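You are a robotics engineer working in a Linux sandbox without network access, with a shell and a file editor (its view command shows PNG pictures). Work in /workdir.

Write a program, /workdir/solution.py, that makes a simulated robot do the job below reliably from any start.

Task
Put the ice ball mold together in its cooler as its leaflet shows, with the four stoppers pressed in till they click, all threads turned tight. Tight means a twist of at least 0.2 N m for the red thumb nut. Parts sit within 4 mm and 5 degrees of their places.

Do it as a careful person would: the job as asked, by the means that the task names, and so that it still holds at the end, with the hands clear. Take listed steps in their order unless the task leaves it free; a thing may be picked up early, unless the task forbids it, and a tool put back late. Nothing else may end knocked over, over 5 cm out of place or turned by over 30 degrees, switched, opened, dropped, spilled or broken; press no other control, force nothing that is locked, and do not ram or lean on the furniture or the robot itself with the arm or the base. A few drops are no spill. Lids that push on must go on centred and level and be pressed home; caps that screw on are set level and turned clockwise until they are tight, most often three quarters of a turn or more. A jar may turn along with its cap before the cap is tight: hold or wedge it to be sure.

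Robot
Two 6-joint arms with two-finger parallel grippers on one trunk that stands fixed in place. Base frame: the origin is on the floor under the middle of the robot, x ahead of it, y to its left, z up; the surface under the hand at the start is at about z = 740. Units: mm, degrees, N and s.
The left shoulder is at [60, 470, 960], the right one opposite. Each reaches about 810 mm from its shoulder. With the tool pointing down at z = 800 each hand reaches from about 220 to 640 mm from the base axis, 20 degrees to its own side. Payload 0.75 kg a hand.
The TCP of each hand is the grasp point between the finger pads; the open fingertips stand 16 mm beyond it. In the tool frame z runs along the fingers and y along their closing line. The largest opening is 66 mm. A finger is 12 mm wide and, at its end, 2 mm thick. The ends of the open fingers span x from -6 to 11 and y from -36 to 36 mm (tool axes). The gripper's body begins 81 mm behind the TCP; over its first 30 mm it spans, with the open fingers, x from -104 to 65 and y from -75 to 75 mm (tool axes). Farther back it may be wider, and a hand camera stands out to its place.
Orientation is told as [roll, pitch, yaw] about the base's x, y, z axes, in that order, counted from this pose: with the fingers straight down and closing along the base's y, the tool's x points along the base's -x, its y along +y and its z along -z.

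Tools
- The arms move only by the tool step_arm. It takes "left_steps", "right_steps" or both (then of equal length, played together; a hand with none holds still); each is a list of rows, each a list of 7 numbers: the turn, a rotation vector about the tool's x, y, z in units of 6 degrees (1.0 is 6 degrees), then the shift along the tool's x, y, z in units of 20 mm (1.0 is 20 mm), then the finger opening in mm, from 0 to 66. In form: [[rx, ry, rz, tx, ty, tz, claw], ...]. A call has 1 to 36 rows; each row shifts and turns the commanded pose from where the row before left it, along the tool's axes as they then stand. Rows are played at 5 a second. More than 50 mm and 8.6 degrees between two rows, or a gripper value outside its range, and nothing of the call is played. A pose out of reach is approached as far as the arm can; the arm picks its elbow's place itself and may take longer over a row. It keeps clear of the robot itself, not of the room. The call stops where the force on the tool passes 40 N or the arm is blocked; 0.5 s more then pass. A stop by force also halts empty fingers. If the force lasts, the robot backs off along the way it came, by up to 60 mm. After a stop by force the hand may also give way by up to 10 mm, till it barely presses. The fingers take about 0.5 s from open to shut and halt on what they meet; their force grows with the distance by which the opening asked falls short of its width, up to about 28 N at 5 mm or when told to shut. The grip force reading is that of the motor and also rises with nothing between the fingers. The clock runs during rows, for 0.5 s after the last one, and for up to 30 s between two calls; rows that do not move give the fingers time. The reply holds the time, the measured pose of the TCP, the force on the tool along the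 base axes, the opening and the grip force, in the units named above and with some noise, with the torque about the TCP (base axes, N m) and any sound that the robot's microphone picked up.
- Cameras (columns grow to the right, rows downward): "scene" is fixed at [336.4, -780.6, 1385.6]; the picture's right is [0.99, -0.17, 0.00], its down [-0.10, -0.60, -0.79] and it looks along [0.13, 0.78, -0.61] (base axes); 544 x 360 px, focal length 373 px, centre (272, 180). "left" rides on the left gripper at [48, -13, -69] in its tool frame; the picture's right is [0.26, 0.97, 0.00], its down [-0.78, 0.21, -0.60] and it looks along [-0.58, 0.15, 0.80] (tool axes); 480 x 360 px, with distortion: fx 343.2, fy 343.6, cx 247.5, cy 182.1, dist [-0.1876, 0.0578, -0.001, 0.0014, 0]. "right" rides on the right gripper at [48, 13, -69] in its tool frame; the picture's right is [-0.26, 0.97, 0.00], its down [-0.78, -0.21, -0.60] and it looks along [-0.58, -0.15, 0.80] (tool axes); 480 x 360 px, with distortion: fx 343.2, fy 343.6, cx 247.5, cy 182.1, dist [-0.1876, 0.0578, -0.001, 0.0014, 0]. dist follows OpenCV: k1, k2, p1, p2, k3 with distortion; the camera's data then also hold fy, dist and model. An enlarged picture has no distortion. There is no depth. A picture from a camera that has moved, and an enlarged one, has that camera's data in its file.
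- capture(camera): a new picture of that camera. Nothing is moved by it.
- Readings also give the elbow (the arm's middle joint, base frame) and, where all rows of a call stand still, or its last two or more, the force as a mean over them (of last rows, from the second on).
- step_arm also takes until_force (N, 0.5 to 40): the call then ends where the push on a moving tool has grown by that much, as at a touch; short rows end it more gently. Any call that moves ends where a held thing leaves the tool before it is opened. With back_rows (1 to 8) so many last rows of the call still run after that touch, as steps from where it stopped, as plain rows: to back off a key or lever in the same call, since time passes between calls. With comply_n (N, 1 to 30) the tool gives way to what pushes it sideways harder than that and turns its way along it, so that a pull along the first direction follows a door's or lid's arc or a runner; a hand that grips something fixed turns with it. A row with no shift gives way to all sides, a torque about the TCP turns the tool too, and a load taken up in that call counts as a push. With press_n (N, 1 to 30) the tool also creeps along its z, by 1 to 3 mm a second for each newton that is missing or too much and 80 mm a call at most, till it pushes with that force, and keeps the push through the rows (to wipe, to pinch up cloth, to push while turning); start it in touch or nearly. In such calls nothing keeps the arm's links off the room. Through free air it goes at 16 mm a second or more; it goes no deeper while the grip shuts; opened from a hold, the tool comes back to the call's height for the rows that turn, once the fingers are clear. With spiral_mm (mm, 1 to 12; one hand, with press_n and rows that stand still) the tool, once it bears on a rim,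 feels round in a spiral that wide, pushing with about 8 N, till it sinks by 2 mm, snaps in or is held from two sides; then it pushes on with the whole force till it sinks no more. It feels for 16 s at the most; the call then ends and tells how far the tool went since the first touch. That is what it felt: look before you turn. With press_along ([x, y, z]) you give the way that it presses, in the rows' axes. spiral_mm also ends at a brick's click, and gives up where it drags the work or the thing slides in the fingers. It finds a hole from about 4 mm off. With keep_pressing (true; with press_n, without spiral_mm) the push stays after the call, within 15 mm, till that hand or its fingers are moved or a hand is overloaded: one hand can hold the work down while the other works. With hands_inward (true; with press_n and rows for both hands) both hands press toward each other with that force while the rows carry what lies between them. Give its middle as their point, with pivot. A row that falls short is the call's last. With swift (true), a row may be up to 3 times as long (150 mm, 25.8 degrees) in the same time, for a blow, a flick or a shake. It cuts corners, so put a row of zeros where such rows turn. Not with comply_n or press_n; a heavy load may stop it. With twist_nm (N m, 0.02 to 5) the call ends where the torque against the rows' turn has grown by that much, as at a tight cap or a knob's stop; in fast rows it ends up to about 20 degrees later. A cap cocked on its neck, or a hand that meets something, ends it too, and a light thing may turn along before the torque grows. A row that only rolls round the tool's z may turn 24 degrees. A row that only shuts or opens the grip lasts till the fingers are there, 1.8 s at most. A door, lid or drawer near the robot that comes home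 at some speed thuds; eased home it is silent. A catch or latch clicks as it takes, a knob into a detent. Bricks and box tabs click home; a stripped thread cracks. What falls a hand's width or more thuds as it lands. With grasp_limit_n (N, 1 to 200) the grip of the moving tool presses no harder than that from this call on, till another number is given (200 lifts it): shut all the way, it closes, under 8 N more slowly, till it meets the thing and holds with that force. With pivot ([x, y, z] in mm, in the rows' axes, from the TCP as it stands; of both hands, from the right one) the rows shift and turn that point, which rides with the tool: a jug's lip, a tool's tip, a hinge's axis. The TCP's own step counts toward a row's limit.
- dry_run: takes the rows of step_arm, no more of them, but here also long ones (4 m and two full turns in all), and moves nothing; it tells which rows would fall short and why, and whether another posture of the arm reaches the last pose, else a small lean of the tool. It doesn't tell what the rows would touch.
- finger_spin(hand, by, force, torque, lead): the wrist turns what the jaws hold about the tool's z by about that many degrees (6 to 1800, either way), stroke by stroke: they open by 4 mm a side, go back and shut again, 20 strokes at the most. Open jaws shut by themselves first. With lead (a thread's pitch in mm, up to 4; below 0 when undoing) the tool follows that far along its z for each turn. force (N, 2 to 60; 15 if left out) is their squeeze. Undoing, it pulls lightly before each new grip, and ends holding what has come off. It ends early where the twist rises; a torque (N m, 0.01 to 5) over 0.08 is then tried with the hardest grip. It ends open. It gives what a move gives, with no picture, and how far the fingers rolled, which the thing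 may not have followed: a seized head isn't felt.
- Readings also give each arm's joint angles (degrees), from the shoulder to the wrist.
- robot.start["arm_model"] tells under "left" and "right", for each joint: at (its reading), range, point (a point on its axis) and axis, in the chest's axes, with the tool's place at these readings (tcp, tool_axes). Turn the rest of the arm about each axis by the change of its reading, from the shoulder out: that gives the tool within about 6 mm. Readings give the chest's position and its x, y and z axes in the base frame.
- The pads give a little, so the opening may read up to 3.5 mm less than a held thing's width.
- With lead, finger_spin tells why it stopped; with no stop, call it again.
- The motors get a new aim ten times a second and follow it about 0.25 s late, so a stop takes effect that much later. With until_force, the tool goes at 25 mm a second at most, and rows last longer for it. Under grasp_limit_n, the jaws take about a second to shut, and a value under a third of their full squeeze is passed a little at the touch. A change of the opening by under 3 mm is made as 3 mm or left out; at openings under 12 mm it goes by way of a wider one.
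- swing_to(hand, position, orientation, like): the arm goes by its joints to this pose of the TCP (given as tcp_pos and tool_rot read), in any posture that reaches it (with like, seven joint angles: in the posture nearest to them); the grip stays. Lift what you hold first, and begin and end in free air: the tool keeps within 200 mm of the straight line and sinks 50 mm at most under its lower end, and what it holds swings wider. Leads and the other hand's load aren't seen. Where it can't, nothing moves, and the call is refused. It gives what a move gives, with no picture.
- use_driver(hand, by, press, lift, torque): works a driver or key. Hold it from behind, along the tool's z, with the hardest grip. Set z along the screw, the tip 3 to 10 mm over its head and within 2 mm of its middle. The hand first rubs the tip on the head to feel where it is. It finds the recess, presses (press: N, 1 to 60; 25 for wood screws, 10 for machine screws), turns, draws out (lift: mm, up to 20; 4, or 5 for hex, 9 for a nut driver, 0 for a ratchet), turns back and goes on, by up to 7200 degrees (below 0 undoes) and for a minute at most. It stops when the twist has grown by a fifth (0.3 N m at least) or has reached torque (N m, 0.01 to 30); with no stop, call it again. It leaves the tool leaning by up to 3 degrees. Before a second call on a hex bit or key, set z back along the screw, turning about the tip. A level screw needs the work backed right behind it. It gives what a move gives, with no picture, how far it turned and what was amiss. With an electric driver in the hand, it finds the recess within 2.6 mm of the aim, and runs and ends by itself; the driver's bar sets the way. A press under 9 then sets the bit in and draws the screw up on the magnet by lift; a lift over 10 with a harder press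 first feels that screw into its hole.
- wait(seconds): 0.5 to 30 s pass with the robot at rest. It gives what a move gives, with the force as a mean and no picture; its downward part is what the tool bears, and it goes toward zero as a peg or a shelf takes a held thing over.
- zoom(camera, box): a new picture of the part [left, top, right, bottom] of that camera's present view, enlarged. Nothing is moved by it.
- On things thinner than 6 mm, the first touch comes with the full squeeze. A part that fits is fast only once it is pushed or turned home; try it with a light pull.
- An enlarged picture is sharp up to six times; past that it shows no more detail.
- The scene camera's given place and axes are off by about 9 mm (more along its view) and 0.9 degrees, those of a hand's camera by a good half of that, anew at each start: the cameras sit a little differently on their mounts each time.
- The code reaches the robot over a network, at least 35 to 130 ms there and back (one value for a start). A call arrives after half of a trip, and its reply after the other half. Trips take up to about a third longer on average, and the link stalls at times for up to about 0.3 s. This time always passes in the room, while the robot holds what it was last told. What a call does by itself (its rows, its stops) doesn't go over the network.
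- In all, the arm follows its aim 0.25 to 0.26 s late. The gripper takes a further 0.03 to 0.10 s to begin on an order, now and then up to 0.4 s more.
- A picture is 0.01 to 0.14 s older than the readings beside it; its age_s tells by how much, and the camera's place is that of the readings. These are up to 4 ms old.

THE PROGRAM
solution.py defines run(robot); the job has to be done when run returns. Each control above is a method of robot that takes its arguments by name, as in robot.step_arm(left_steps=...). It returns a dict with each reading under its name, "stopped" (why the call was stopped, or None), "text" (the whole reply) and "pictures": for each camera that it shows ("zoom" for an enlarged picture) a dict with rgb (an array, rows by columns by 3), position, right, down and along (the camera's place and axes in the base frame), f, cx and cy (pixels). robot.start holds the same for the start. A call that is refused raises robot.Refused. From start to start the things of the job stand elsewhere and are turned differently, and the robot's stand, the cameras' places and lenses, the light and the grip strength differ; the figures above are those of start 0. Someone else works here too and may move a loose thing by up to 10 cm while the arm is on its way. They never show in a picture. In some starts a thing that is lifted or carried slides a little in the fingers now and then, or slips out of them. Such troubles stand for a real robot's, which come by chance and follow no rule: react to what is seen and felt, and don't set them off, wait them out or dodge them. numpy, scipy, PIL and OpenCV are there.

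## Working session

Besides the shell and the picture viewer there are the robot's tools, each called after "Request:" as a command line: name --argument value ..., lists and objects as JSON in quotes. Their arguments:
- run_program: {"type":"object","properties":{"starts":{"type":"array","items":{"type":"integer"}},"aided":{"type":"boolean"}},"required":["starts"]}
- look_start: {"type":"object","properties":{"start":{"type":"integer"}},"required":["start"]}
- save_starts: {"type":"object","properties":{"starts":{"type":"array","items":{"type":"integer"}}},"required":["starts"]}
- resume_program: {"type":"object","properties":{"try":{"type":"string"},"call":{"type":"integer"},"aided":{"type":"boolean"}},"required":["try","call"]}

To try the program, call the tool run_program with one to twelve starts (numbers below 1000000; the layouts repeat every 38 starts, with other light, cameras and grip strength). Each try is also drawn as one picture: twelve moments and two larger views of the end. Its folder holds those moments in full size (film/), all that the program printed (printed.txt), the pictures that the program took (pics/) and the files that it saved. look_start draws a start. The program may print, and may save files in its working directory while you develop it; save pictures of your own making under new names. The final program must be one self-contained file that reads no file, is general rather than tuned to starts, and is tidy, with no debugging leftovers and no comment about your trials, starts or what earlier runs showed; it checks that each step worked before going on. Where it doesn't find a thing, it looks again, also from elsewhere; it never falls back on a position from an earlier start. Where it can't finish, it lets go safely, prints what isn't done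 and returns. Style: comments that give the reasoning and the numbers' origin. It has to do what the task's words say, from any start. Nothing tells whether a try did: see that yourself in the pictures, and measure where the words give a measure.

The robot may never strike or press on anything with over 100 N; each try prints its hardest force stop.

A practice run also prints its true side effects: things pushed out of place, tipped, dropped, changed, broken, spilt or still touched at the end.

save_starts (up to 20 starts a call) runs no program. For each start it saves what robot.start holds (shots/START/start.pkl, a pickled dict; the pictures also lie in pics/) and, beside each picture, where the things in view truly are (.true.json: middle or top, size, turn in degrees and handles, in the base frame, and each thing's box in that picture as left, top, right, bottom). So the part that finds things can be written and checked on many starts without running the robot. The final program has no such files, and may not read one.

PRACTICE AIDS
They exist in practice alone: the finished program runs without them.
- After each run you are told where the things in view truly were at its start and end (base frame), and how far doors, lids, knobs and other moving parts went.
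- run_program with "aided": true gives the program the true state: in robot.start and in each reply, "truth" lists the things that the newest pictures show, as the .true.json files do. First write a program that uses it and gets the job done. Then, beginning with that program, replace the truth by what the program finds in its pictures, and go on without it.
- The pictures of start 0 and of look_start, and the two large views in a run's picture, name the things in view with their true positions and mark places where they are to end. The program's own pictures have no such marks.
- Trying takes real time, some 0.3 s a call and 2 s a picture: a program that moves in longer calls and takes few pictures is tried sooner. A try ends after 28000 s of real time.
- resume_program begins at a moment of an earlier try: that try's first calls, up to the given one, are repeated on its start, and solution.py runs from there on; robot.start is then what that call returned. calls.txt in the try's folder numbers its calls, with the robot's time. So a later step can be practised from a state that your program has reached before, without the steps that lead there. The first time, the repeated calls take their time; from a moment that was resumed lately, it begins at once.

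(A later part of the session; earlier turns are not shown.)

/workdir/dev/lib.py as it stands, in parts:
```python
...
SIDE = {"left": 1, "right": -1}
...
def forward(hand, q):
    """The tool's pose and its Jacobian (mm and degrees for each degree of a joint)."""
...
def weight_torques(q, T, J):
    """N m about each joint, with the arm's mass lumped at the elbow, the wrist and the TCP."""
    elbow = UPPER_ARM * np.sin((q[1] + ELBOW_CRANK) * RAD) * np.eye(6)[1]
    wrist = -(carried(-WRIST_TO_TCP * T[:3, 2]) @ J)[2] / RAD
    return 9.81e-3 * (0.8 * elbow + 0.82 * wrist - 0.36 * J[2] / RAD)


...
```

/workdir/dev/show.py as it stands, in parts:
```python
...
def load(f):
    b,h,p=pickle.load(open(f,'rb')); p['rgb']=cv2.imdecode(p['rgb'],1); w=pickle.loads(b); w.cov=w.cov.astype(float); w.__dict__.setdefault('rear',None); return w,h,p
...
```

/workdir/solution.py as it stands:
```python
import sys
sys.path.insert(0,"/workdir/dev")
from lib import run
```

```bash
cd /workdir/dev; export OMP_NUM_THREADS=1 OPENBLAS_NUM_THREADS=1; cat > t9.py <<'E'
from lib import *
def rd(f):
    f=open(f,'rb'); o=[]
    try:
        while 1: o.append(pickle.load(f))
    except EOFError: return o
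if __name__=='__main__':
  for run in sys.argv[1:]:
    M=rd('/workdir/runs/%s/moves.pkl'%run); down={int(l.split()[0]) for l in open('/workdir/runs/%s/log.txt'%run) if ' down ' in l or ' push ' in l}
    for h in SIDE:
        m=[x for x in M if x['hand']==h and x['known'] and not x['push'] and x['n'] not in down and x['load'] not in('cooler','hood','carrier','water pan','clamp plate')]
        print(run,h,len(m))
        for j in range(6):
            A=[];y=[];sm=[]
            for x in m:
                tq=weight_torques(x['q'],*forward(h,x['q']))[j]; last=x['path'][-1][j]-(x['path'][-2][j] if len(x['path'])>1 else x['q0'][j]); mv=x['q'][j]-x['q0'][j]
                if (abs(mv)>.06 and len(x['path'])==1) or (len(x['path'])>1 and abs(last)>.15):
                    s=np.sign(mv if len(x['path'])==1 else last); A.append([1,tq,s,s*abs(tq)]); y.append(x['aim'][j]-x['q'][j]); sm.append(len(x['path'])==1)
            A=np.array(A);y=np.array(y);sm=np.array(sm); ok=np.ones(len(y),bool)
            for _ in range(3): c=np.linalg.solve(A[ok].T@A[ok]+np.diag([.01,.3,.01,.3]),A[ok].T@y[ok]); r=y-A@c; ok=abs(r)<3*np.median(abs(r))*1.48
            print('  j%d n %3d/%3d c'%(j,sm.sum(),len(y)),c.round(3).tolist(),'tq %.1f rms %.3f  small: mean*s %.3f rms %.3f  out %d'%(A[:,1].mean(),r[ok].std(),(r*A[:,2])[sm&ok].mean(),r[sm&ok].std(),(~ok).sum()))
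E
python t9.py 024_start1 024_start11 2>&1 | grep -v Warn
```

```text
024_start1 left 208
  j0 n  25/ 25 c [0.016, 0.0, 0.179, 0.0] tq 0.0 rms 0.123  small: mean*s 0.000 rms 0.123  out 0
  j1 n  37/127 c [-0.273, -0.088, 0.321, 0.07] tq 7.2 rms 0.208  small: mean*s 0.003 rms 0.188  out 1
  j2 n  52/118 c [0.284, -0.386, 0.129, 0.076] tq 3.1 rms 0.355  small: mean*s -0.046 rms 0.337  out 1
  j3 n  46/ 49 c [0.007, 0.029, 0.074, -0.017] tq 0.0 rms 0.139  small: mean*s -0.001 rms 0.143  out 3
  j4 n  59/150 c [0.307, -0.209, 0.121, 0.165] tq -0.0 rms 0.342  small: mean*s -0.036 rms 0.337  out 0
  j5 n  42/ 46 c [-0.075, -0.0, 0.093, 0.0] tq 0.0 rms 0.196  small: mean*s -0.001 rms 0.203  out 1
024_start1 right 37
  j0 n   5/ 10 c [0.172, 0.0, 0.255, 0.0] tq 0.0 rms 0.142  small: mean*s 0.059 rms 0.113  out 0
  j1 n   2/ 14 c [-2.15, 0.079, 1.254, -0.026] tq 7.7 rms 0.304  small: mean*s 0.264 rms 0.022  out 0
  j2 n   8/ 18 c [0.187, -0.106, 0.026, 0.086] tq 3.0 rms 0.345  small: mean*s 0.082 rms 0.420  out 0
  j3 n   6/  9 c [0.24, -0.067, 0.267, -0.007] tq 0.1 rms 0.207  small: mean*s 0.047 rms 0.202  out 0
  j4 n   9/ 20 c [-0.081, -0.497, 0.084, 0.363] tq 0.0 rms 0.211  small: mean*s 0.023 rms 0.251  out 0
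  j5 n   7/ 13 c [0.228, -0.0, 0.045, 0.0] tq 0.0 rms 0.117  small: mean*s -0.040 rms 0.097  out 0
024_start11 left 192
  j0 n  24/ 28 c [-0.069, 0.0, 0.172, 0.0] tq 0.0 rms 0.161  small: mean*s -0.005 rms 0.164  out 0
  j1 n  39/104 c [-0.616, -0.082, 0.088, 0.094] tq 7.0 rms 0.184  small: mean*s -0.031 rms 0.171  out 2
  j2 n  48/ 99 c [1.131, -0.538, 0.657, -0.087] tq 3.0 rms 0.318  small: mean*s -0.002 rms 0.325  out 1
  j3 n  43/ 50 c [-0.005, -0.007, 0.086, 0.013] tq -0.0 rms 0.127  small: mean*s -0.013 rms 0.126  out 1
  j4 n  68/133 c [0.017, 0.141, 0.135, 0.001] tq -0.0 rms 0.276  small: mean*s -0.011 rms 0.277  out 0
  j5 n  53/ 63 c [-0.181, 0.0, 0.111, -0.0] tq -0.0 rms 0.267  small: mean*s -0.032 rms 0.269  out 0
024_start11 right 35
  j0 n   5/  9 c [-0.07, 0.0, 0.162, 0.0] tq 0.0 rms 0.101  small: mean*s 0.023 rms 0.078  out 0
  j1 n   3/ 12 c [-0.287, -0.172, 0.853, 0.027] tq 7.6 rms 0.120  small: mean*s -0.071 rms 0.054  out 0
  j2 n   4/ 11 c [-0.756, 0.255, 0.227, 0.016] tq 2.9 rms 0.301  small: mean*s -0.039 rms 0.296  out 0
  j3 n   3/  5 c [-0.148, -0.01, 0.148, 0.01] tq 0.1 rms 0.083  small: mean*s -0.037 rms 0.045  out 0
  j4 n   5/ 14 c [-0.32, -0.55, 0.05, -0.04] tq -0.0 rms 0.262  small: mean*s 0.002 rms 0.238  out 0
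  j5 n   5/  8 c [-0.037, 0.0, 0.071, 0.0] tq -0.0 rms 0.199  small: mean*s 0.009 rms 0.157  out 0
```

```bash
cd /workdir/runs; sed -n '76,82p' 024_start11/log.txt | tr -s ' ' | cut -c1-120;  sed -n '/checkpoint .* 11$/,338p' 024_start11/log.txt | grep -v "sees True\|load .* True" | tr -s ' ' | cut -c1-150 | head -90
```

```text
 186 290 miss cup share 0.94 sup 0.20 fill 0.31 sur 1
 186 290 miss cup share 0.87 sup 0.21 fill 0.22 sur 10
 186 290 miss cup share 0.78 sup 0.25 fill 0.27 sur 5
 186 290 SETBACK the cup isn't where it was
 189 294 plan cup left 0.5 [382.76 368.71 747.89] lean 5 5
 193 301 miss cup share 0.77 sup 0.30 fill 0.53 sur 3
 193 301 miss cup share 0.77 sup 0.29 fill 0.53 sur 3
 403 568 == checkpoint 403 11
 403 568 plan clamp plate right 2.3 [ 375.54 -317.53 748.08] lean 20 20
 414 588 took clamp plate gap 11.1 [ 0.43 0.43 0.28 -0.08 0.05 0.03]
 429 604 above [ 0.5 -0.33 1.34 -0.3 0.03 0.27]
 430 606 down 17.5 0 [ 0.48 -0.52 1.72 -0.18 -0. 0.09]
 431 607 down 8.8 0 [ 0.87 0.99 3.98 0.01 -0.11 0.08]
 432 608 down 8.8 3 [-0. 0.04 -1.3 -0.19 0.03 0.34]
 433 610 down 0.0 0 [ 0.41 0.43 1.98 -0.07 0.07 -0.09]
 434 611 down 0.0 3 [ 0.28 0.73 2.64 -0.1 0.07 -0.02]
 435 612 down 0.0 6 [ 0.88 0.87 0.11 0.14 -0.15 0.12]
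 440 617 rests [ 0.97 0.72 0.14 0.02 -0.01 0.19]
 440 617 == checkpoint 440 12
 440 617 plan thumb nut left 1.0 [542.23 222.41 747.64] lean 0 0
 448 636 took thumb nut gap 24.1 [ 0.52 -0.06 -1.33 0.25 -0.03 -0.12]
 466 653 above [ 1.29 0.62 0.71 0.01 -0.17 0.1 ]
 467 655 down 12.1 0 [ 1.41 0.36 2.41 -0. -0.17 0.1 ]
 468 656 down 12.1 3 [-0.13 -0.17 -0.29 -0.11 0.23 0.15]
 469 656 down 9.0 0 [-0.12 -0.44 0.06 -0.25 0.13 0.15]
 470 658 down 9.0 3 [-0.58 0.25 0.38 -0.04 0.29 0.15]
 471 658 down 9.0 6 [-0.51 0.16 -0.13 -0.09 0.25 0.15]
 472 659 down 7 3 [-0.42 0.46 6.23 -0.03 0.29 0. ]
 473 660 down 5 3 [-0.42 0.46 6.23 -0.03 0.29 0. ]
 474 661 down 4 6 [-0.32 0.37 6.03 -0.08 0.25 0. ]
 478 664 rests [-0.3 -0.02 5.9 -0.13 0.15 0. ] cooler [342.5 53.27] 0.1
 481 671 rests [-0.33 -0.07 5.93 -0.15 0.45 -0. ] cooler [342.45 53.29] 0.1
 483 674 at [-0.15 -0.08 -0.94 -0.15 0.1 0.08]
 484 740 [finger_spin] {'fingers rolled': 393.0, 'strokes': 9}
 484 740 [-0.28, -0.22, -0.01] [-0.2, 2.3, 0.0] 39.1 175.29856865247635 tool [ 0.45 0.39 -11.17 -1.38 -0.34 124.32]
 485 740 right sees False 2 / 12
 486 740 miss dome share 0.38 sup 0.39 fill 0.74 sur 1
 486 740 spun [ 0.94 1.27 5.38 0.04 -0.07 -0. ] cooler [340.05 51.13] -1.0
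 487 767 [finger_spin] {'stopped': 'the arm has no room for the strokes', 'fingers rolled': 3.0, 'strokes': 3}
 487 767 [0.03, 0.63, 0.04] [6.1, -6.5, 2.9] 23.9 175.47729145294758 tool [ -0.81 -2.52 -10.34 -2.16 -0.28 123.65]
 488 767 right sees False 2 / 12
 489 767 spun [ 0.12 0.53 5.04 0.11 -0.13 0. ] cooler [340.85 51.8 ] -0.6
 490 802 [finger_spin] {'stopped': 'the arm has no room for the strokes', 'fingers rolled': 3.0, 'strokes': 3}
 490 802 [-0.29, -0.1, 0.04] [-5.0, 6.3, 0.0] 24.1 175.30108227226785 tool [ -1.25 -2.98 -10.13 -2.76 -1.37 123.1 ]
 491 802 right sees False 2 / 12
 492 802 spun [ 0.61 0.72 5. 0.28 -0.05 0. ] cooler [340.15 51.52] -0.9
 493 828 [finger_spin] {'stopped': 'the arm has no room for the strokes', 'fingers rolled': 3.0, 'strokes': 3}
 493 828 [-0.44, -0.08, 0.02] [-5.1, 4.1, 0.9] 23.9 175.30041732023196 tool [ -1.22 -4.34 -10.68 -3.52 -1.78 122.61]
 494 828 right sees False 2 / 12
 495 828 spun [ 0.28 1.27 4.85 0.54 -0.09 0. ] cooler [339.8 50.58] -1.1
 496 862 [finger_spin] {'stopped': 'the arm has no room for the strokes', 'fingers rolled': 3.0, 'strokes': 3}
 496 862 [0.09, 0.39, 0.08] [10.5, -13.4, 3.8] 24.6 175.27004246388452 tool [ -1.43 -5.73 -9.46 -4.52 -2.47 121.93]
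 497 862 right sees False 2 / 12
 498 862 spun [ 0.99 0.79 4.73 0.73 -0.2 0. ] cooler [338.98 50.58] -1.1
 499 889 [finger_spin] {'stopped': 'the arm has no room for the strokes', 'fingers rolled': 3.0, 'strokes': 3}
 499 889 [-0.48, 0.0, 0.01] [-0.1, 2.0, 0.1] 24.6 175.27713311779743 tool [ -2.4 -5.76 -9.9 -4.72 -3.1 121.44]
 500 889 right sees False 2 / 12
 501 889 spun [ 0.56 0.63 4.58 0.83 -0.25 0. ] cooler [339.07 50.08] -1.1
 502 891 == checkpoint 502 13
 502 891 plan thumb nut left 1.1 [542.44 272.45 747.65] lean 1 0
 512 910 took thumb nut gap 24.1 [ 0.34 -1.31 1.25 -0.09 -0.25 -0.11]
 517 920 miss dome share 0.32 sup 0.20 fill 0.42 sur 2
 517 920 miss clamp plate share 0.30 sup 0.20 fill 0.87 sur 1
 517 920 miss dome share 0.32 sup 0.20 fill 0.42 sur 2
 521 922 miss dome share 0.33 sup 0.19 fill 0.40 sur 1
 521 922 miss dome share 0.33 sup 0.20 fill 0.40 sur 1
 523 923 above [-0.23 0.03 -0.02 -0.05 0.05 -0.22]
 524 925 down 12.1 0 [-0.04 -0.53 3.43 -0.09 0.03 -0.22]
 525 926 down 12.1 3 [ 0.29 -0.99 3.49 -0.21 -0.04 -0.22]
 526 927 down 12.1 6 [ 0.47 -1.5 3.46 -0.35 -0.1 -0.22]
 529 929 miss dome share 0.31 sup 0.34 fill 0.38 sur 16
 529 929 miss dome share 0.31 sup 0.35 fill 0.39 sur 17
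 531 930 above [ 0.21 -0.37 0.41 -0.21 -0.06 -0.04]
 532 931 down 12.1 0 [ 0.46 -1.21 3.39 -0.23 -0.07 -0.05]
 533 932 down 12.1 3 [ 0.67 -1.64 3.41 -0.34 -0.12 -0.05]
 534 934 down 12.1 6 [ 0.96 -1.86 3.56 -0.42 -0.17 -0.04]
 537 936 miss dome share 0.33 sup 0.41 fill 0.39 sur 10
 543 940 above [-0.55 0.2 -0.49 0.11 -0. -0.1 ]
 544 942 down 12.1 0 [ 0.39 0.36 3.38 -0.16 -0.14 -0.02]
 545 943 down 12.1 3 [ 0.53 0.03 3.39 -0.24 -0.19 -0.03]
 546 944 down 12.1 6 [ 0.76 -0.19 3.48 -0.33 -0.24 -0.02]
 552 948 above [ 0.27 0.38 0.51 -0.11 -0.02 -0.09]
 553 949 down 12.1 0 [ 0.83 -0.6 3.49 -0.22 -0.08 -0.08]
 554 950 down 12.1 3 [ 1.01 -0.83 3.39 -0.3 -0.14 -0.09]
 555 951 down 12.1 6 [ 1.07 -0.91 3.34 -0.43 -0.18 -0.05]
 564 957 above [ 0.39 -0.25 0.18 -0.21 -0.01 -0.08]
 565 959 down 12.1 0 [ 0.09 0.36 3.41 -0.26 -0.05 -0.11]
 566 960 down 12.1 3 [ 0.25 0.1 3.47 -0.29 -0.07 -0.08]
 567 961 down 12.1 6 [ 0.44 -0.21 3.38 -0.37 -0.09 -0.07]
 568 962 SETBACK the thumb nut doesn't go into its place
 570 966 [step_arm] {'heard': 'thud'}
 571 968 plan thumb nut left 0.6 [273.48 56.54 864.68] lean 0 0
```

```bash
cd /workdir/dev; export OMP_NUM_THREADS=1 OPENBLAS_NUM_THREADS=1; cat > t10.py <<'E'
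from t9 import *
S=[]
for run in sys.argv[1:]:
    M=rd('/workdir/runs/%s/moves.pkl'%run); down={int(l.split()[0]) for l in open('/workdir/runs/%s/log.txt'%run) if ' down ' in l or ' push ' in l}
    seq=[]
    for x in M:
        h=x['hand']; T,J=forward(h,x['q']); tq=weight_torques(x['q'],T,J)
        if not x['known'] or x['push'] or x['n'] in down or (seq and (seq[-1][0]!=h or abs(x['q']-x['q0']).max()>12 or seq[-1][3]!=x['load'])):
            if len(seq)>1: S.append(seq)
            seq=[]
            if not x['known'] or x['push'] or x['n'] in down: continue
        seq.append((h,J@(x['q']-x['path'][-1]-x['bias']),J@(x['q']-x['path'][-1]),x['load'],len(x['path']),J@(x['path'][-1]-x['q0'])))
for name,sel in (('small',lambda e:e[4]==1),('down',lambda e:1<e[4]<9 and e[5][2]<-5),('long',lambda e:e[4]>=9)):
    R=np.array([e[1] for s in S for e in s if sel(e)]); E=np.array([e[2] for s in S for e in s if sel(e)])
    print(name,len(R),'no-bias mean',R.mean(0),'sd',R.std(0),'\n    actual mean',E.mean(0),'sd',E.std(0))
for lag in (1,2,3):
    P=np.array([(a[1],b[1]) for s in S for a,b in zip(s,s[lag:]) if a[4]<9 and b[4]<9]); print(lag,len(P),'corr',np.array([np.corrcoef(P[:,0,i],P[:,1,i])[0,1] for i in range(6)]),'diff/sqrt2',(P[:,0]-P[:,1]).std(0)/2**.5)
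E
python t10.py 024_start1 024_start11
```

```text
small 224 no-bias mean [-0.09  0.55 -0.67 -0.03  0.04 -0.04] sd [1.33 1.06 1.84 0.25 0.18 0.26] 
    actual mean [-0.09  0.   -0.87 -0.01 -0.01 -0.01] sd [1.12 0.74 1.43 0.17 0.18 0.17]
down 96 no-bias mean [-0.17  0.63 -0.22 -0.04  0.02 -0.03] sd [1.2  1.07 1.38 0.2  0.19 0.16] 
    actual mean [ 0.15  0.12 -1.13 -0.   -0.01  0.02] sd [1.18 0.82 1.57 0.2  0.21 0.16]
long 69 no-bias mean [-0.22  0.71 -0.67 -0.04  0.02 -0.05] sd [2.31 1.48 2.6  0.23 0.23 0.31] 
    actual mean [ 0.02  0.27 -1.12 -0.01 -0.   -0.  ] sd [2.45 1.61 2.84 0.22 0.26 0.31]
1 252 corr [0.73 0.76 0.66 0.79 0.55 0.79] diff/sqrt2 [0.84 0.59 1.03 0.11 0.13 0.13]
2 175 corr [0.42 0.61 0.69 0.69 0.3  0.64] diff/sqrt2 [1.26 0.76 0.98 0.13 0.15 0.18]
3 110 corr [-0.07  0.41  0.6   0.62  0.24  0.46] diff/sqrt2 [1.86 0.99 1.17 0.15 0.17 0.24]
```

```bash
cd /workdir/dev; export OMP_NUM_THREADS=1 OPENBLAS_NUM_THREADS=1; cat util.py mock.py t.py; python - <<'E'
import json,glob,numpy as np
for s in range(38):
    T={}
    for f in glob.glob('/workdir/shots/%d/**/*.true.json'%s,recursive=True):
        d=json.load(open(f)); d=d if isinstance(d,list) else d.get('things',d)
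        for t in d: T[t['name'],tuple(t['centre'])]=t
    c=[t for t in T.values() if t['name']=='mold cooler'][0]; L=[];R=[]
    for t in T.values():
        if t is c or t['centre'][0]-t['size'][0]/2>c['centre'][0]+95: continue
        a=np.radians(t['yaw']); h=t['size'][0]/2 if t['size'][0]<60 else (abs(np.sin(a))*t['size'][0]+abs(np.cos(a))*t['size'][1])/2
        (L if t['centre'][1]>c['centre'][1] else R).append((t['centre'][1]+(-h if t['centre'][1]>c['centre'][1] else h),t['name'].split()[-1],t['centre'][0]))
    l,r=min(L),max(R)
    if l[0]-r[0]<215: print(s,c['centre'][:2],c['yaw'],'gap %.0f'%(l[0]-r[0]),np.round(l[0]),l[1:],np.round(r[0]),r[1:])
E
```

```text
import cv2, numpy as np
def sheet(ims, cols, name='a'):
    H=max(i.shape[0] for i in ims); W=max(i.shape[1] for i in ims)
    ims=[cv2.copyMakeBorder(i,0,H-i.shape[0],0,W-i.shape[1],0) for i in ims]
    while len(ims)%cols: ims.append(np.zeros_like(ims[0]))
    cv2.imwrite(f'/workdir/dev/v/{name}.png',np.vstack([np.hstack(ims[i:i+cols]) for i in range(0,len(ims),cols)])[:,:,::-1])
def plot(series,size=(400,400),title='',lines=True):
    im=np.full((size[1],size[0],3),255,np.uint8); P=np.vstack([np.column_stack(s) for s in series]); lo,hi=P.min(0),P.max(0)
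    for s,c in zip(series,[(255,0,0),(0,0,255),(0,150,0),(200,0,200),(0,0,0),(255,140,0)]*9):
        p=((np.column_stack(s)-lo)/(hi-lo+1e-9)*(np.array(size)-40)+20); p[:,1]=size[1]-p[:,1]; p=p.astype(np.int32)
        if lines: cv2.polylines(im,[p],False,(190,190,190),1)
        for u in p: cv2.circle(im,tuple(map(int,u)),2,c,-1)
    cv2.putText(im,'%s x %.2f..%.2f y %.2f..%.2f'%(title,lo[0],hi[0],lo[1],hi[1]),(3,12),0,0.4,(0,0,0)); return im
# kinematics-only stand-in, to catch crashes before a real run
import sys; import lib as S, numpy as np, pickle, os
class M:
    class Refused(Exception): pass
    def __init__(s,n):
        s.start=pickle.load(open(f'/workdir/shots/{n}/start.pkl','rb')); s.T={h:S.forward(h,S.read_joints(s.start,h))[0] for h in S.SIDE}; s.g=dict.fromkeys(S.SIDE,66); s.t=0
    def rep(s):
        r={'stopped':None,'t':s.t,'text':''}
        for h in S.SIDE:
            q=S.inverse(h,s.T[h]); k=-S.SIDE[h]
            r.update({h+'_joint angles':list(np.insert(q*(k,1,1,k,1,k),2,0)),h+'_tcp_pos':s.T[h][:3,3],h+'_finger_gap':s.g[h],h+'_tool_rot':S.Rotation.from_matrix((s.T[h]@S.inv(S.FINGERS_DOWN))[:3,:3]).as_euler('xyz',degrees=True)})
        return r
    def step_arm(s,**kw):
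        for h in S.SIDE:
            for r in kw.get(h+'_steps',[]):
                r=np.array(r); assert S.norm(r[:3])*6<8.6 and S.norm(r[3:6])*20<50; s.T[h]=s.T[h]@S.pose(r[3:6]*20,r[:3]*6); s.g[h]=r[6]; s.t+=.2
        s.t+=.6; return s.rep()
    def swing_to(s,**kw): return s.rep()
    def zoom(s,camera,box):
        print(round(s.t),camera,s.T[camera][:3,3],S.inverse(camera,s.T[camera])); return {'pictures':{'zoom':dict(rgb=np.zeros((360,480,3),np.uint8),f=295,cx=240,cy=180)}}
if __name__=="__main__": os.makedirs('/tmp/mock',exist_ok=True); os.chdir('/tmp/mock'); S.run(M(int(sys.argv[1])))
from show import *
from mock import M
for st in (1,7,78,104):
  for yaw in (0,90):
    w=pickle.load(open('/tmp/w%d.pkl'%st,'rb')); arms=[Arm(M(1),w,h) for h in ('right','left')]; P=Planner(w,arms); c=w.all(COOLER)[0]; c.pose=pose(P.lane()[-1][:3,3],UP*yaw); out=[]; t0=time.time()
    b=w.all(SMALL_BOARD)[0].pose@rot_z(-90); rg=np.random.default_rng(st)
    for t,y in zip(w.all(NUT),(-61,-111)): t.pose=b@pose((80,y,8))
    for t,(x,y) in zip(w.all(STOPPER),SOCKETS_AT): t.pose=b@pose((x-50,y,16))@rot_z(rg.uniform(0,360))@rot_y(90)
    for seat in leaflet(c)[1:]:
        plan=None
        for t in w.all(seat.kind):
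            if not t.seated:
                p=P.transfer(t,seat.pose(),seat.entry,plan.cost if plan else 30); th=t if p or not plan else th; plan=p or plan
        out.append(seat.kind.name[:3]+' '+('%s %.1f %d/%d'%(plan.arm.hand[0],plan.cost,180.1-lean_of(th.pose@plan.hold),180.1-lean_of(plan.goal@plan.hold)) if plan else 'NONE')); th.pose=seat.pose(); th.seated=True; seat.thing=th
    print(st,yaw,'%.0fs'%(time.time()-t0),'|'.join(out))
5 [517.0, 89.0] -5.0 gap 204 175.0 ('cup', 338.0) -29.0 ('carrier', 524.0)
9 [505.0, 30.0] -90.0 gap 206 132.0 ('cup', 418.0) -74.0 ('pan', 385.0)
14 [455.0, -20.0] -90.0 gap 203 81.0 ('dome', 471.0) -122.0 ('carrier', 532.0)
31 [592.0, 110.0] 5.0 gap 163 214.0 ('dome', 517.0) 51.0 ('pan', 394.0)
```

```bash
cd /workdir/dev && wc -l src/*.py && cat build.sh && cat src/00_head.py src/10_geom.py src/20_kin.py
```

```text
   10 src/00_head.py
   94 src/10_geom.py
   62 src/20_kin.py
  133 src/30_shape.py
  133 src/35_kinds.py
  304 src/40_view.py
  379 src/50_world.py
  266 src/60_arm.py
  127 src/70_survey.py
  136 src/80_plan.py
  142 src/85_handle.py
  131 src/90_job.py
 1917 total
# usage: build.sh [experiment.py]; dev solution.py is a stub that imports dev/lib.py
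cd /workdir/dev; cat src/*.py dbg.py shim.py $1 > lib.py
printf 'import sys\nsys.path.insert(0,"/workdir/dev")\nfrom lib import run\n' > ../solution.py
"""Puts the ice ball mold together in its cooler."""

from collections import namedtuple
from functools import cached_property, lru_cache
from itertools import product

import cv2
import numpy as np
from scipy.spatial.transform import Rotation

# ----------------------------------------------------------------------------
# Poses. All are 4x4 matrices; lengths are in mm and angles in degrees.
# ----------------------------------------------------------------------------

RAD = np.pi / 180
UP = np.array([0.0, 0.0, 1.0])
norm = np.linalg.norm


def pose(position=(0, 0, 0), rotvec=(0, 0, 0)):
    T = np.eye(4)
    T[:3, :3] = cv2.Rodrigues(np.asarray(rotvec, float) * RAD)[0]
    T[:3, 3] = position
    return T


def frame(x, y, z, origin=(0, 0, 0)):
    T = np.eye(4)
    T[:3] = np.column_stack([x, y, z, origin])
    return T


def rot_x(angle):
    return pose(rotvec=(angle, 0, 0))


def rot_y(angle):
    return pose(rotvec=(0, angle, 0))


def rot_z(angle):
    return pose(rotvec=(0, 0, angle))


def inv(T):
    out = np.eye(4)
    out[:3, :3] = T[:3, :3].T
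    out[:3, 3] = -T[:3, :3].T @ T[:3, 3]
    return out


def apply(T, points):
    return np.asarray(points, float) @ T[:3, :3].T + T[:3, 3]


def rotvec_of(T):
    return Rotation.from_matrix(T[:3, :3]).as_rotvec() / RAD


def nudged(T, step):
    """T shifted by step[:3] and turned about its own origin by step[3:], in outer axes."""
    out = pose(rotvec=step[3:]) @ T
    out[:3, 3] = T[:3, 3] + step[:3]
    return out


def difference(A, B):
    """The step for which nudged(B, step) is A."""
    return np.concatenate([A[:3, 3] - B[:3, 3], rotvec_of(A @ inv(B))])


def carried(offset):
    """The matrix that retells a small step about one point as the step of a point at offset."""
    out = np.eye(6)
    out[:3, 3:] = np.cross(np.eye(3), offset).T * RAD
    return out


def turned(T):
    """The matrix that retells a small step in T's axes in the outer axes."""
    return np.kron(np.eye(2), T[:3, :3])


def raised(T, height):
    return pose((0, 0, height)) @ T


def unit(v):
    return v / np.maximum(norm(v, axis=-1, keepdims=True), 1e-9)


def wrap(angle, period=360.0):
    return (angle + period / 2) % period - period / 2


def heading(v):
    return np.arctan2(v[1], v[0]) / RAD


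def lean_of(T):
    """The angle between a pose's z axis and the vertical."""
    return np.arccos(np.clip(T[2, 2], -1, 1)) / RAD


# ----------------------------------------------------------------------------
# The arm. Lengths and ranges are those of robot.start["arm_model"]; the left
# arm's waist and roll joints count the other way round.
# ----------------------------------------------------------------------------

SIDE = {"left": 1, "right": -1}
SHOULDER = {hand: np.array([60.0, 470.0 * s, 960.0]) for hand, s in SIDE.items()}
UPPER_ARM, ELBOW_CRANK, FOREARM, WRIST_TO_TCP = 305.85, 11.23, 300.0, 199.8
JOINT_LOW = np.array([-175.0, -104.0, 2.0, -175.0, -105.0, -175.0])
JOINT_HIGH = np.array([175.0, 70.0, 178.0, 175.0, 126.0, 175.0])
JOINT_AXIS = (2, 1, 1, 0, 1, 0)
FINGERS_DOWN = rot_y(180)
LINKS = (np.eye(4), rot_y(ELBOW_CRANK - 90), pose((UPPER_ARM, 0, 0), (0, -ELBOW_CRANK, 0)),
         pose((FOREARM, 0, 0)), np.eye(4), np.eye(4))
FLANGE = pose((WRIST_TO_TCP, 0, 0), (0, 90, 0))


def forward(hand, q):
    """The tool's pose and its Jacobian (mm and degrees for each degree of a joint)."""
    T = pose(SHOULDER[hand])
    axes, points = np.zeros((6, 3)), np.zeros((6, 3))
    for j, (link, axis) in enumerate(zip(LINKS, JOINT_AXIS)):
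        T = T @ link @ pose(rotvec=np.eye(3)[axis] * q[j])
        axes[j], points[j] = T[:3, axis], T[:3, 3]
    T = T @ FLANGE
    return T, np.vstack([np.cross(axes, T[:3, 3] - points).T * RAD, axes.T])


def weight_torques(q, T, J):
    """N m about each joint, with the arm's mass lumped at the elbow, the wrist and the TCP."""
    elbow = UPPER_ARM * np.sin((q[1] + ELBOW_CRANK) * RAD) * np.eye(6)[1]
    wrist = -(carried(-WRIST_TO_TCP * T[:3, 2]) @ J)[2] / RAD
    return 9.81e-3 * (0.8 * elbow + 0.82 * wrist - 0.36 * J[2] / RAD)


def wrist_of(hand, T):
    """From the shoulder to the point where the three wrist axes meet."""
    return T[:3, 3] - WRIST_TO_TCP * T[:3, 2] - SHOULDER[hand]


def inverse(hand, T):
    """Joint angles with the elbow up and the wrist bent down; a stretched arm if too far."""
    w = wrist_of(hand, T)
    d = min(norm(w), UPPER_ARM + FOREARM - 1e-6)
    bend = np.arccos((d * d - UPPER_ARM ** 2 - FOREARM ** 2) / (2 * UPPER_ARM * FOREARM))
    rise = np.arctan2(w[2], norm(w[:2])) + np.arcsin(FOREARM * np.sin(bend) / d)
    q = [heading(w), 90 - rise / RAD - ELBOW_CRANK, bend / RAD + ELBOW_CRANK]
    W = inv(rot_z(q[0]) @ rot_y(q[1] + q[2] - 90)) @ T @ inv(FLANGE)
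    return np.array(q + [np.arctan2(W[1, 0], -W[2, 0]) / RAD,
                         np.arccos(np.clip(W[0, 0], -1, 1)) / RAD,
                         np.arctan2(W[0, 1], W[0, 2]) / RAD])


def tool_pose(position, azimuth, lean=0.0, roll=0.0):
    """Fingers down, their tips leaning toward the azimuth, then rolled about their own axis."""
    return pose(position) @ rot_z(azimuth) @ rot_y(-lean) @ FINGERS_DOWN @ rot_z(roll)


def bearing(hand, position):
    return heading(np.asarray(position)[:2] - SHOULDER[hand][:2])
```

```bash
cd /workdir/dev && cat src/30_shape.py src/35_kinds.py
```

```text
# ----------------------------------------------------------------------------
# Solid models. Every part is a few profiles swept round a circle or a
# rectangle, and is the same when mirrored in x or in y.
# ----------------------------------------------------------------------------


class Sweep:
    """A profile of (radius, height) corners, given anticlockwise round the material.

    With `longer` it is swept round a rectangle whose half sides are radius + longer and
    radius. The profile's two ends make no edges. A bore takes material away instead.
    """

    CELL, MARGIN = 0.25, 20.0

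    def __init__(self, profile, longer=None, at=(0, 0), bore=False):
        self.profile = np.array(profile, float)
        self.longer, self.at, self.bore = longer, np.array(at, float), bore
        size = ((self.profile.max(0) + 2 * self.MARGIN) / self.CELL).astype(int)
        corners = np.round((self.profile + self.MARGIN) / self.CELL).astype(np.int32)
        corners[self.profile[:, 0] == 0, 0] = 0
        inside = cv2.fillPoly(np.zeros(size[::-1], np.uint8), [corners], 1)
        self.field = self.CELL * (cv2.distanceTransform(1 - inside, cv2.DIST_L2, 5)
                                  - cv2.distanceTransform(inside, cv2.DIST_L2, 5))

    def radius_of(self, points):
        x, y = np.abs(points[..., 0]) - self.at[0], np.abs(points[..., 1]) - self.at[1]
        return np.sqrt(x * x + y * y) if self.longer is None else np.maximum(x - self.longer, y)

    def distance(self, points):
        r = self.radius_of(points)
        if self.bore:
            return self.profile[1, 0] - r
        rows, cols = self.field.shape
        col = np.clip((r + self.MARGIN) / self.CELL + 0.5, 0, cols - 1)
        row = np.clip((points[..., 2] + self.MARGIN) / self.CELL + 0.5, 0, rows - 1)
        return self.field[row.astype(int), col.astype(int)]

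    def outline(self, radius):
        """Points round the sweep at one radius, their outward directions and their spacing."""
        if self.longer is None:
            angle = np.arange(72) * 5 * RAD
            out = np.column_stack([np.cos(angle), np.sin(angle), 0 * angle])
            return radius * out, out, radius * 5 * RAD
        half = np.array([radius + self.longer, radius, 0])
        points, outs = [], []
        for out in np.array([(1, 0, 0), (0, 1, 0), (-1, 0, 0), (0, -1, 0)], float):
            along = np.cross(UP, out)
            n = int(max(abs(along @ half) - 2.5, 0) / 1.5)
            points += [out * half + along * 1.5 * k for k in range(-n, n + 1)]
            outs += [out] * (2 * n + 1)
        return np.array(points), np.array(outs), 1.5

    def edges(self):
        """Rows of point, direction, the normals of the two faces that meet there, and length."""
        def rows(point, direction, one, other, length):
            columns = np.broadcast_arrays(point, direction, one, other)
            return np.column_stack(list(columns) + [np.full(len(columns[0]), length)])

        found = []
        slope = unit(np.diff(self.profile, axis=0))
        for k, (radius, height) in enumerate(self.profile[1:-1]):
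            points, out, spacing = self.outline(radius)
            one, other = (out * dz - UP * dr for dr, dz in slope[k:k + 2])
            found.append(rows(points + UP * height, np.cross(UP, out), one, other, spacing))
        sides = 72 if self.longer is None else 4
        angle = np.arange(sides) * 2 * np.pi / sides
        out = np.column_stack([np.cos(angle), np.sin(angle), 0 * angle])
        nxt = np.roll(out, -1, axis=0)
        corner = unit(out + nxt) if self.longer is None else out + nxt
        for a, b, (dr, dz) in zip(self.profile, self.profile[1:], slope):
            n = int(norm(b - a) / 1.5) if abs(dz) > 0.2 else 0
            for k in range(n):
                radius, height = a + (b - a) * (k + 0.5) / n
                points = corner * (radius + np.array([self.longer or 0, 0, 0])) + UP * height
                found.append(rows(points, unit(corner * dr + UP * dz), out * dz - UP * dr,
                                  nxt * dz - UP * dr, norm(b - a) / n))
        found = np.vstack(found)
        places = sorted({(sx * self.at[0], sy * self.at[1]) for sx in (1, -1) for sy in (1, -1)})
        return np.vstack([found + np.r_[place, np.zeros(11)] for place in places])


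class Shape:
    """A part's solid: its distance field, and its edges as a camera sees them.

    A soft part in a grip is narrower along its y, by the factor `squash`.
    """

    def __init__(self, *sweeps, squash=1.0):
        self.sweeps, self.scale = sweeps, np.array([1, squash, 1])
        edges = np.vstack([sweep.edges() for sweep in sweeps])
        point, direction, one, other = np.split(edges[:, :12], 4, axis=1)
        self.point, self.direction = point * self.scale, unit(direction * self.scale)
        self.one, self.other = unit(one / self.scale), unit(other / self.scale)
        self.length = edges[:, 12]
        self.outward = unit(self.one + self.other)
        self.sharp = np.sum(self.one * self.other, axis=1) < 0.8
        self.height = self.point[:, 2].max()
        self.bounds = np.array([self.point.min(axis=0) - 1, self.point.max(axis=0) + 1])
        self.middle = UP * self.height / 2
        self.reach = norm(self.point - self.middle, axis=1).max()

    def distance(self, points):
        """Signed distance of points from the solid, true up to about 20 mm."""
        d, points = np.full(points.shape[:-1], np.inf), points / self.scale
        for sweep in self.sweeps:
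            d = (np.maximum if sweep.bore else np.minimum)(d, sweep.distance(points))
        return d

    def hides(self, points, eye, margin=0.0):
        """Which points have this solid between them and the eye, by marching along the rays."""
        ray = unit(eye - points) + 1e-9
        walls = (self.bounds[:, None] - points) / ray
        begin = np.maximum(walls.min(axis=0).max(axis=1), 0)
        end = walls.max(axis=0).min(axis=1)
        near = np.flatnonzero(end > begin)
        hidden = np.zeros(len(points), bool)
        if len(near):
            counts = ((end - begin)[near] / 1.2).astype(int) + 1
            which = np.repeat(near, counts)
            steps = 1.2 * (np.arange(len(which)) - np.repeat(np.cumsum(counts) - counts, counts))
            marched = points[which] + ray[which] * (begin[which] + steps)[:, None]
            hidden[which[self.distance(marched) < margin]] = True
        return hidden

    def facing(self, eye):
        """Edges that show from the eye unless something hides them, and which are outlines."""
        one = np.sum((eye - self.point) * self.one, axis=1) > 0
        other = np.sum((eye - self.point) * self.other, axis=1) > 0
        index = np.flatnonzero((one != other) | (one & other & self.sharp))
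        return index, (one != other)[index]


# ----------------------------------------------------------------------------
# The kit. Sizes were measured in the cameras' pictures. A part's origin is the
# middle of its underside, and its x axis runs along its tab or through its rods.
# ----------------------------------------------------------------------------

TABLE, BOARD, TRUNK_FRONT = 740.0, 8.0, 130.0
MOLD_AT, ROD_AT = (34.0, 34.0), (61.0, 0.0)


class Kind:
    """A sort of thing. It looks the same after a turn by `period`, which is 0 if it is round.

    `rests` are the ways it can lie, each as its tilt and its origin's height over the ground.
    """

    def __init__(self, name, colour, period, *sweeps, rests=((0, 0),)):
        self.name, self.colour, self.period, self.rests = name, colour, period, rests
        self.shape = Shape(*sweeps)
        self.body = sweeps[0]
        radii, heights = self.body.profile.T
        self.radius = radii.max()
        self.levels = heights[radii == self.radius]

    def __repr__(self):
        return self.name


def block(radius, bottom, top, longer=None, at=(0, 0)):
    return Sweep([(0, bottom), (radius, bottom), (radius, top), (0, top)], longer, at)


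def bore(radius, top, at):
    return Sweep([(radius + 1, top), (radius, top), (radius, 0), (radius + 1, 0)], None, at, True)


COOLER = Kind("cooler", "teal", 90,
              Sweep([(0, 0), (85, 0), (85, 48), (75.3, 48), (75.3, 56), (72.3, 56), (72.3, 10),
                     (0, 10)], 0))
PAN = Kind("water pan", "white", 180,
           Sweep([(0, 0), (67.7, 0), (70, 1), (71, 3.3), (71, 30), (69, 30), (69, 3), (0, 3)], 0),
           block(5.6, 3, 28.4, 14))
CARRIER = Kind("carrier", "grey", 180,
               block(71, 0, 6, 0), bore(18.6, 6, MOLD_AT),
               Sweep([(0, 6), (7, 6), (7, 39), (6, 40), (0, 40)]),
               Sweep([(0, 6), (3, 6), (3, 81), (2, 82), (0, 82)], at=ROD_AT))
CUP = Kind("cup", "blue", 0,
           Sweep([(0, 0), (18, 0), (18, 5), (28, 5), (28, 29), (24.4, 29), (23.6, 36), (21.4, 36),
                  (20, 28), (15, 21), (8, 16), (0, 14.5)]),
           rests=((0, 0), (20, 0), (90, 28), (180, 36)))
DOME = Kind("dome", "white", 0,
            Sweep([(0, 0), (28, 0), (28, 18.3), (26, 23), (23.4, 28), (18.8, 31), (8, 31), (8, 44),
                   (7, 45), (5, 45), (4.1, 44), (4.1, 30)]),
            rests=((0, 0), (12, 0), (90, 28)))
PLATE = Kind("clamp plate", "black", 180,
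             block(50, 0, 5.4, 20), bore(9.2, 5.4, MOLD_AT), bore(4, 5.4, ROD_AT),
             block(5.7, 5.4, 25, 11.3))
NUT = Kind("thumb nut", "red", 0,
           Sweep([(3.3, 0), (7.3, 0), (7.3, 5.7), (13, 5.7), (13, 15.3), (3.3, 15.3), (3.3, 0.1)]),
           rests=((0, 0), (90, 13), (180, 15.3)))
STOPPER = Kind("stopper", "orange", 0,
               Sweep([(0, 0), (3.1, 0), (3.9, 0.8), (3.9, 9), (6.5, 9), (8, 10.5), (8, 21.5),
                      (6.5, 23), (0, 23)]),
               rests=((0, 2), (90, 8), (180, 23)))
HOOD = Kind("hood", "teal", 90,
            Sweep([(0, 86), (76, 86), (76, 0), (85, 0), (85, 95.2), (0, 95.2)], 0),
            Sweep([(0, 95.2), (8.6, 95.2), (8.6, 104), (15.7, 106), (15.7, 118), (13.7, 120),
                   (0, 120)]))
SMALL_BOARD = Kind("small board", "wood", 180, block(120, 0, BOARD, 15))
LARGE_BOARD = Kind("large board", "wood", 180, block(160, 0, BOARD, 20))
SOCKET = Kind("socket", "wood", 0, Sweep([(0, 0), (9, 0), (9, 10), (4.5, 10), (4.5, 2), (0, 2)]))
BOARDS = (SMALL_BOARD, LARGE_BOARD)
LARGE_PARTS, MOLD_HALVES, SMALL_PARTS = (COOLER, HOOD, PAN, CARRIER, PLATE), (CUP, DOME), (NUT, STOPPER)
PARTS = LARGE_PARTS + MOLD_HALVES + SMALL_PARTS
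KIT = {COOLER: 1, PAN: 1, CARRIER: 1, PLATE: 1, HOOD: 1, CUP: 4, DOME: 4, NUT: 2, STOPPER: 4,
       SMALL_BOARD: 1, LARGE_BOARD: 1, SOCKET: 4}


# ----------------------------------------------------------------------------
# The gripper, in tool axes. The fingers are wedges whose tips toe in a little.
# ----------------------------------------------------------------------------

FINGERTIP, WIDE_OPEN = 16.0, 66.0
PADS = np.array([3.0, 0.0, 11.0])


def finger_point(gap, side, back, across, out):
    """`back` mm behind the tip; `across` runs from 0 to 1 along x, `out` from pad to back."""
    x = (1 - across) * (-1.1 - 0.355 * back) + across * (8.8 + 0.2 * back)
    y = gap / 2 + (1 - out) * 0.1 * back + out * (2 + 0.435 * back)
    return np.array([x, side * y, FINGERTIP - back])


def box_skin(*spans):
    """Points about 12 mm apart on a box."""
    grid = np.array(list(product(*(np.linspace(a, b, int((b - a) / 12) + 2) for a, b in spans))))
    return grid[((grid == grid.min(0)) | (grid == grid.max(0))).any(axis=1)]


@lru_cache(maxsize=None)
def finger_skin(gap, side):
    rim = [(a, o) for a in np.linspace(0, 1, 5) for o in (0, 1)] + [(0, 0.5), (1, 0.5)]
    return np.array([finger_point(gap, side, back, across, out) for across, out in rim
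                     for back in (0, 3, 6, 10, 15, 20, 26, 33, 41, 50, 60, 70, 82)])


# The fingers' rail, a bracket behind it, the hand's camera and the wrist, each 5 mm oversize.
HAND_BODY = (box_skin((-33, 41), (-80, 80), (-106, -76)), box_skin((-117, -20), (-27, 27), (-150, -90)),
             box_skin((25, 70), (-35, 35), (-105, -55)), box_skin((-35, 35), (-40, 40), (-230, -106)))


class FingerEdges:
    """The edges that outline both fingertips in the hand's own camera; used like a Shape."""

    middle = UP * FINGERTIP

    def __init__(self, gap):
        ends = [((2, 0, 0), (26, 0, 0), (-1, 0, 0)), ((2, 1, 1), (26, 1, 1), (1, 1, 0)),
                ((0, 0.15, 0), (0, 0.85, 0), (0, -1, 0))]
        rows = []
        for side, (a, b, out) in product((1, -1), ends):
            a, b = finger_point(gap, side, *a), finger_point(gap, side, *b)
            rows += [np.r_[point, unit(b - a), np.multiply(out, (1, side, 1))]
                     for point in np.linspace(a, b, int(norm(b - a)))]
        self.point, self.direction, self.outward = np.split(np.array(rows), 3, axis=1)
        self.length = np.ones(len(rows))

    def facing(self, eye):
        return np.arange(len(self.point)), self.length > 0

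    def hides(self, points, eye):
        return np.zeros(len(points), bool)
```

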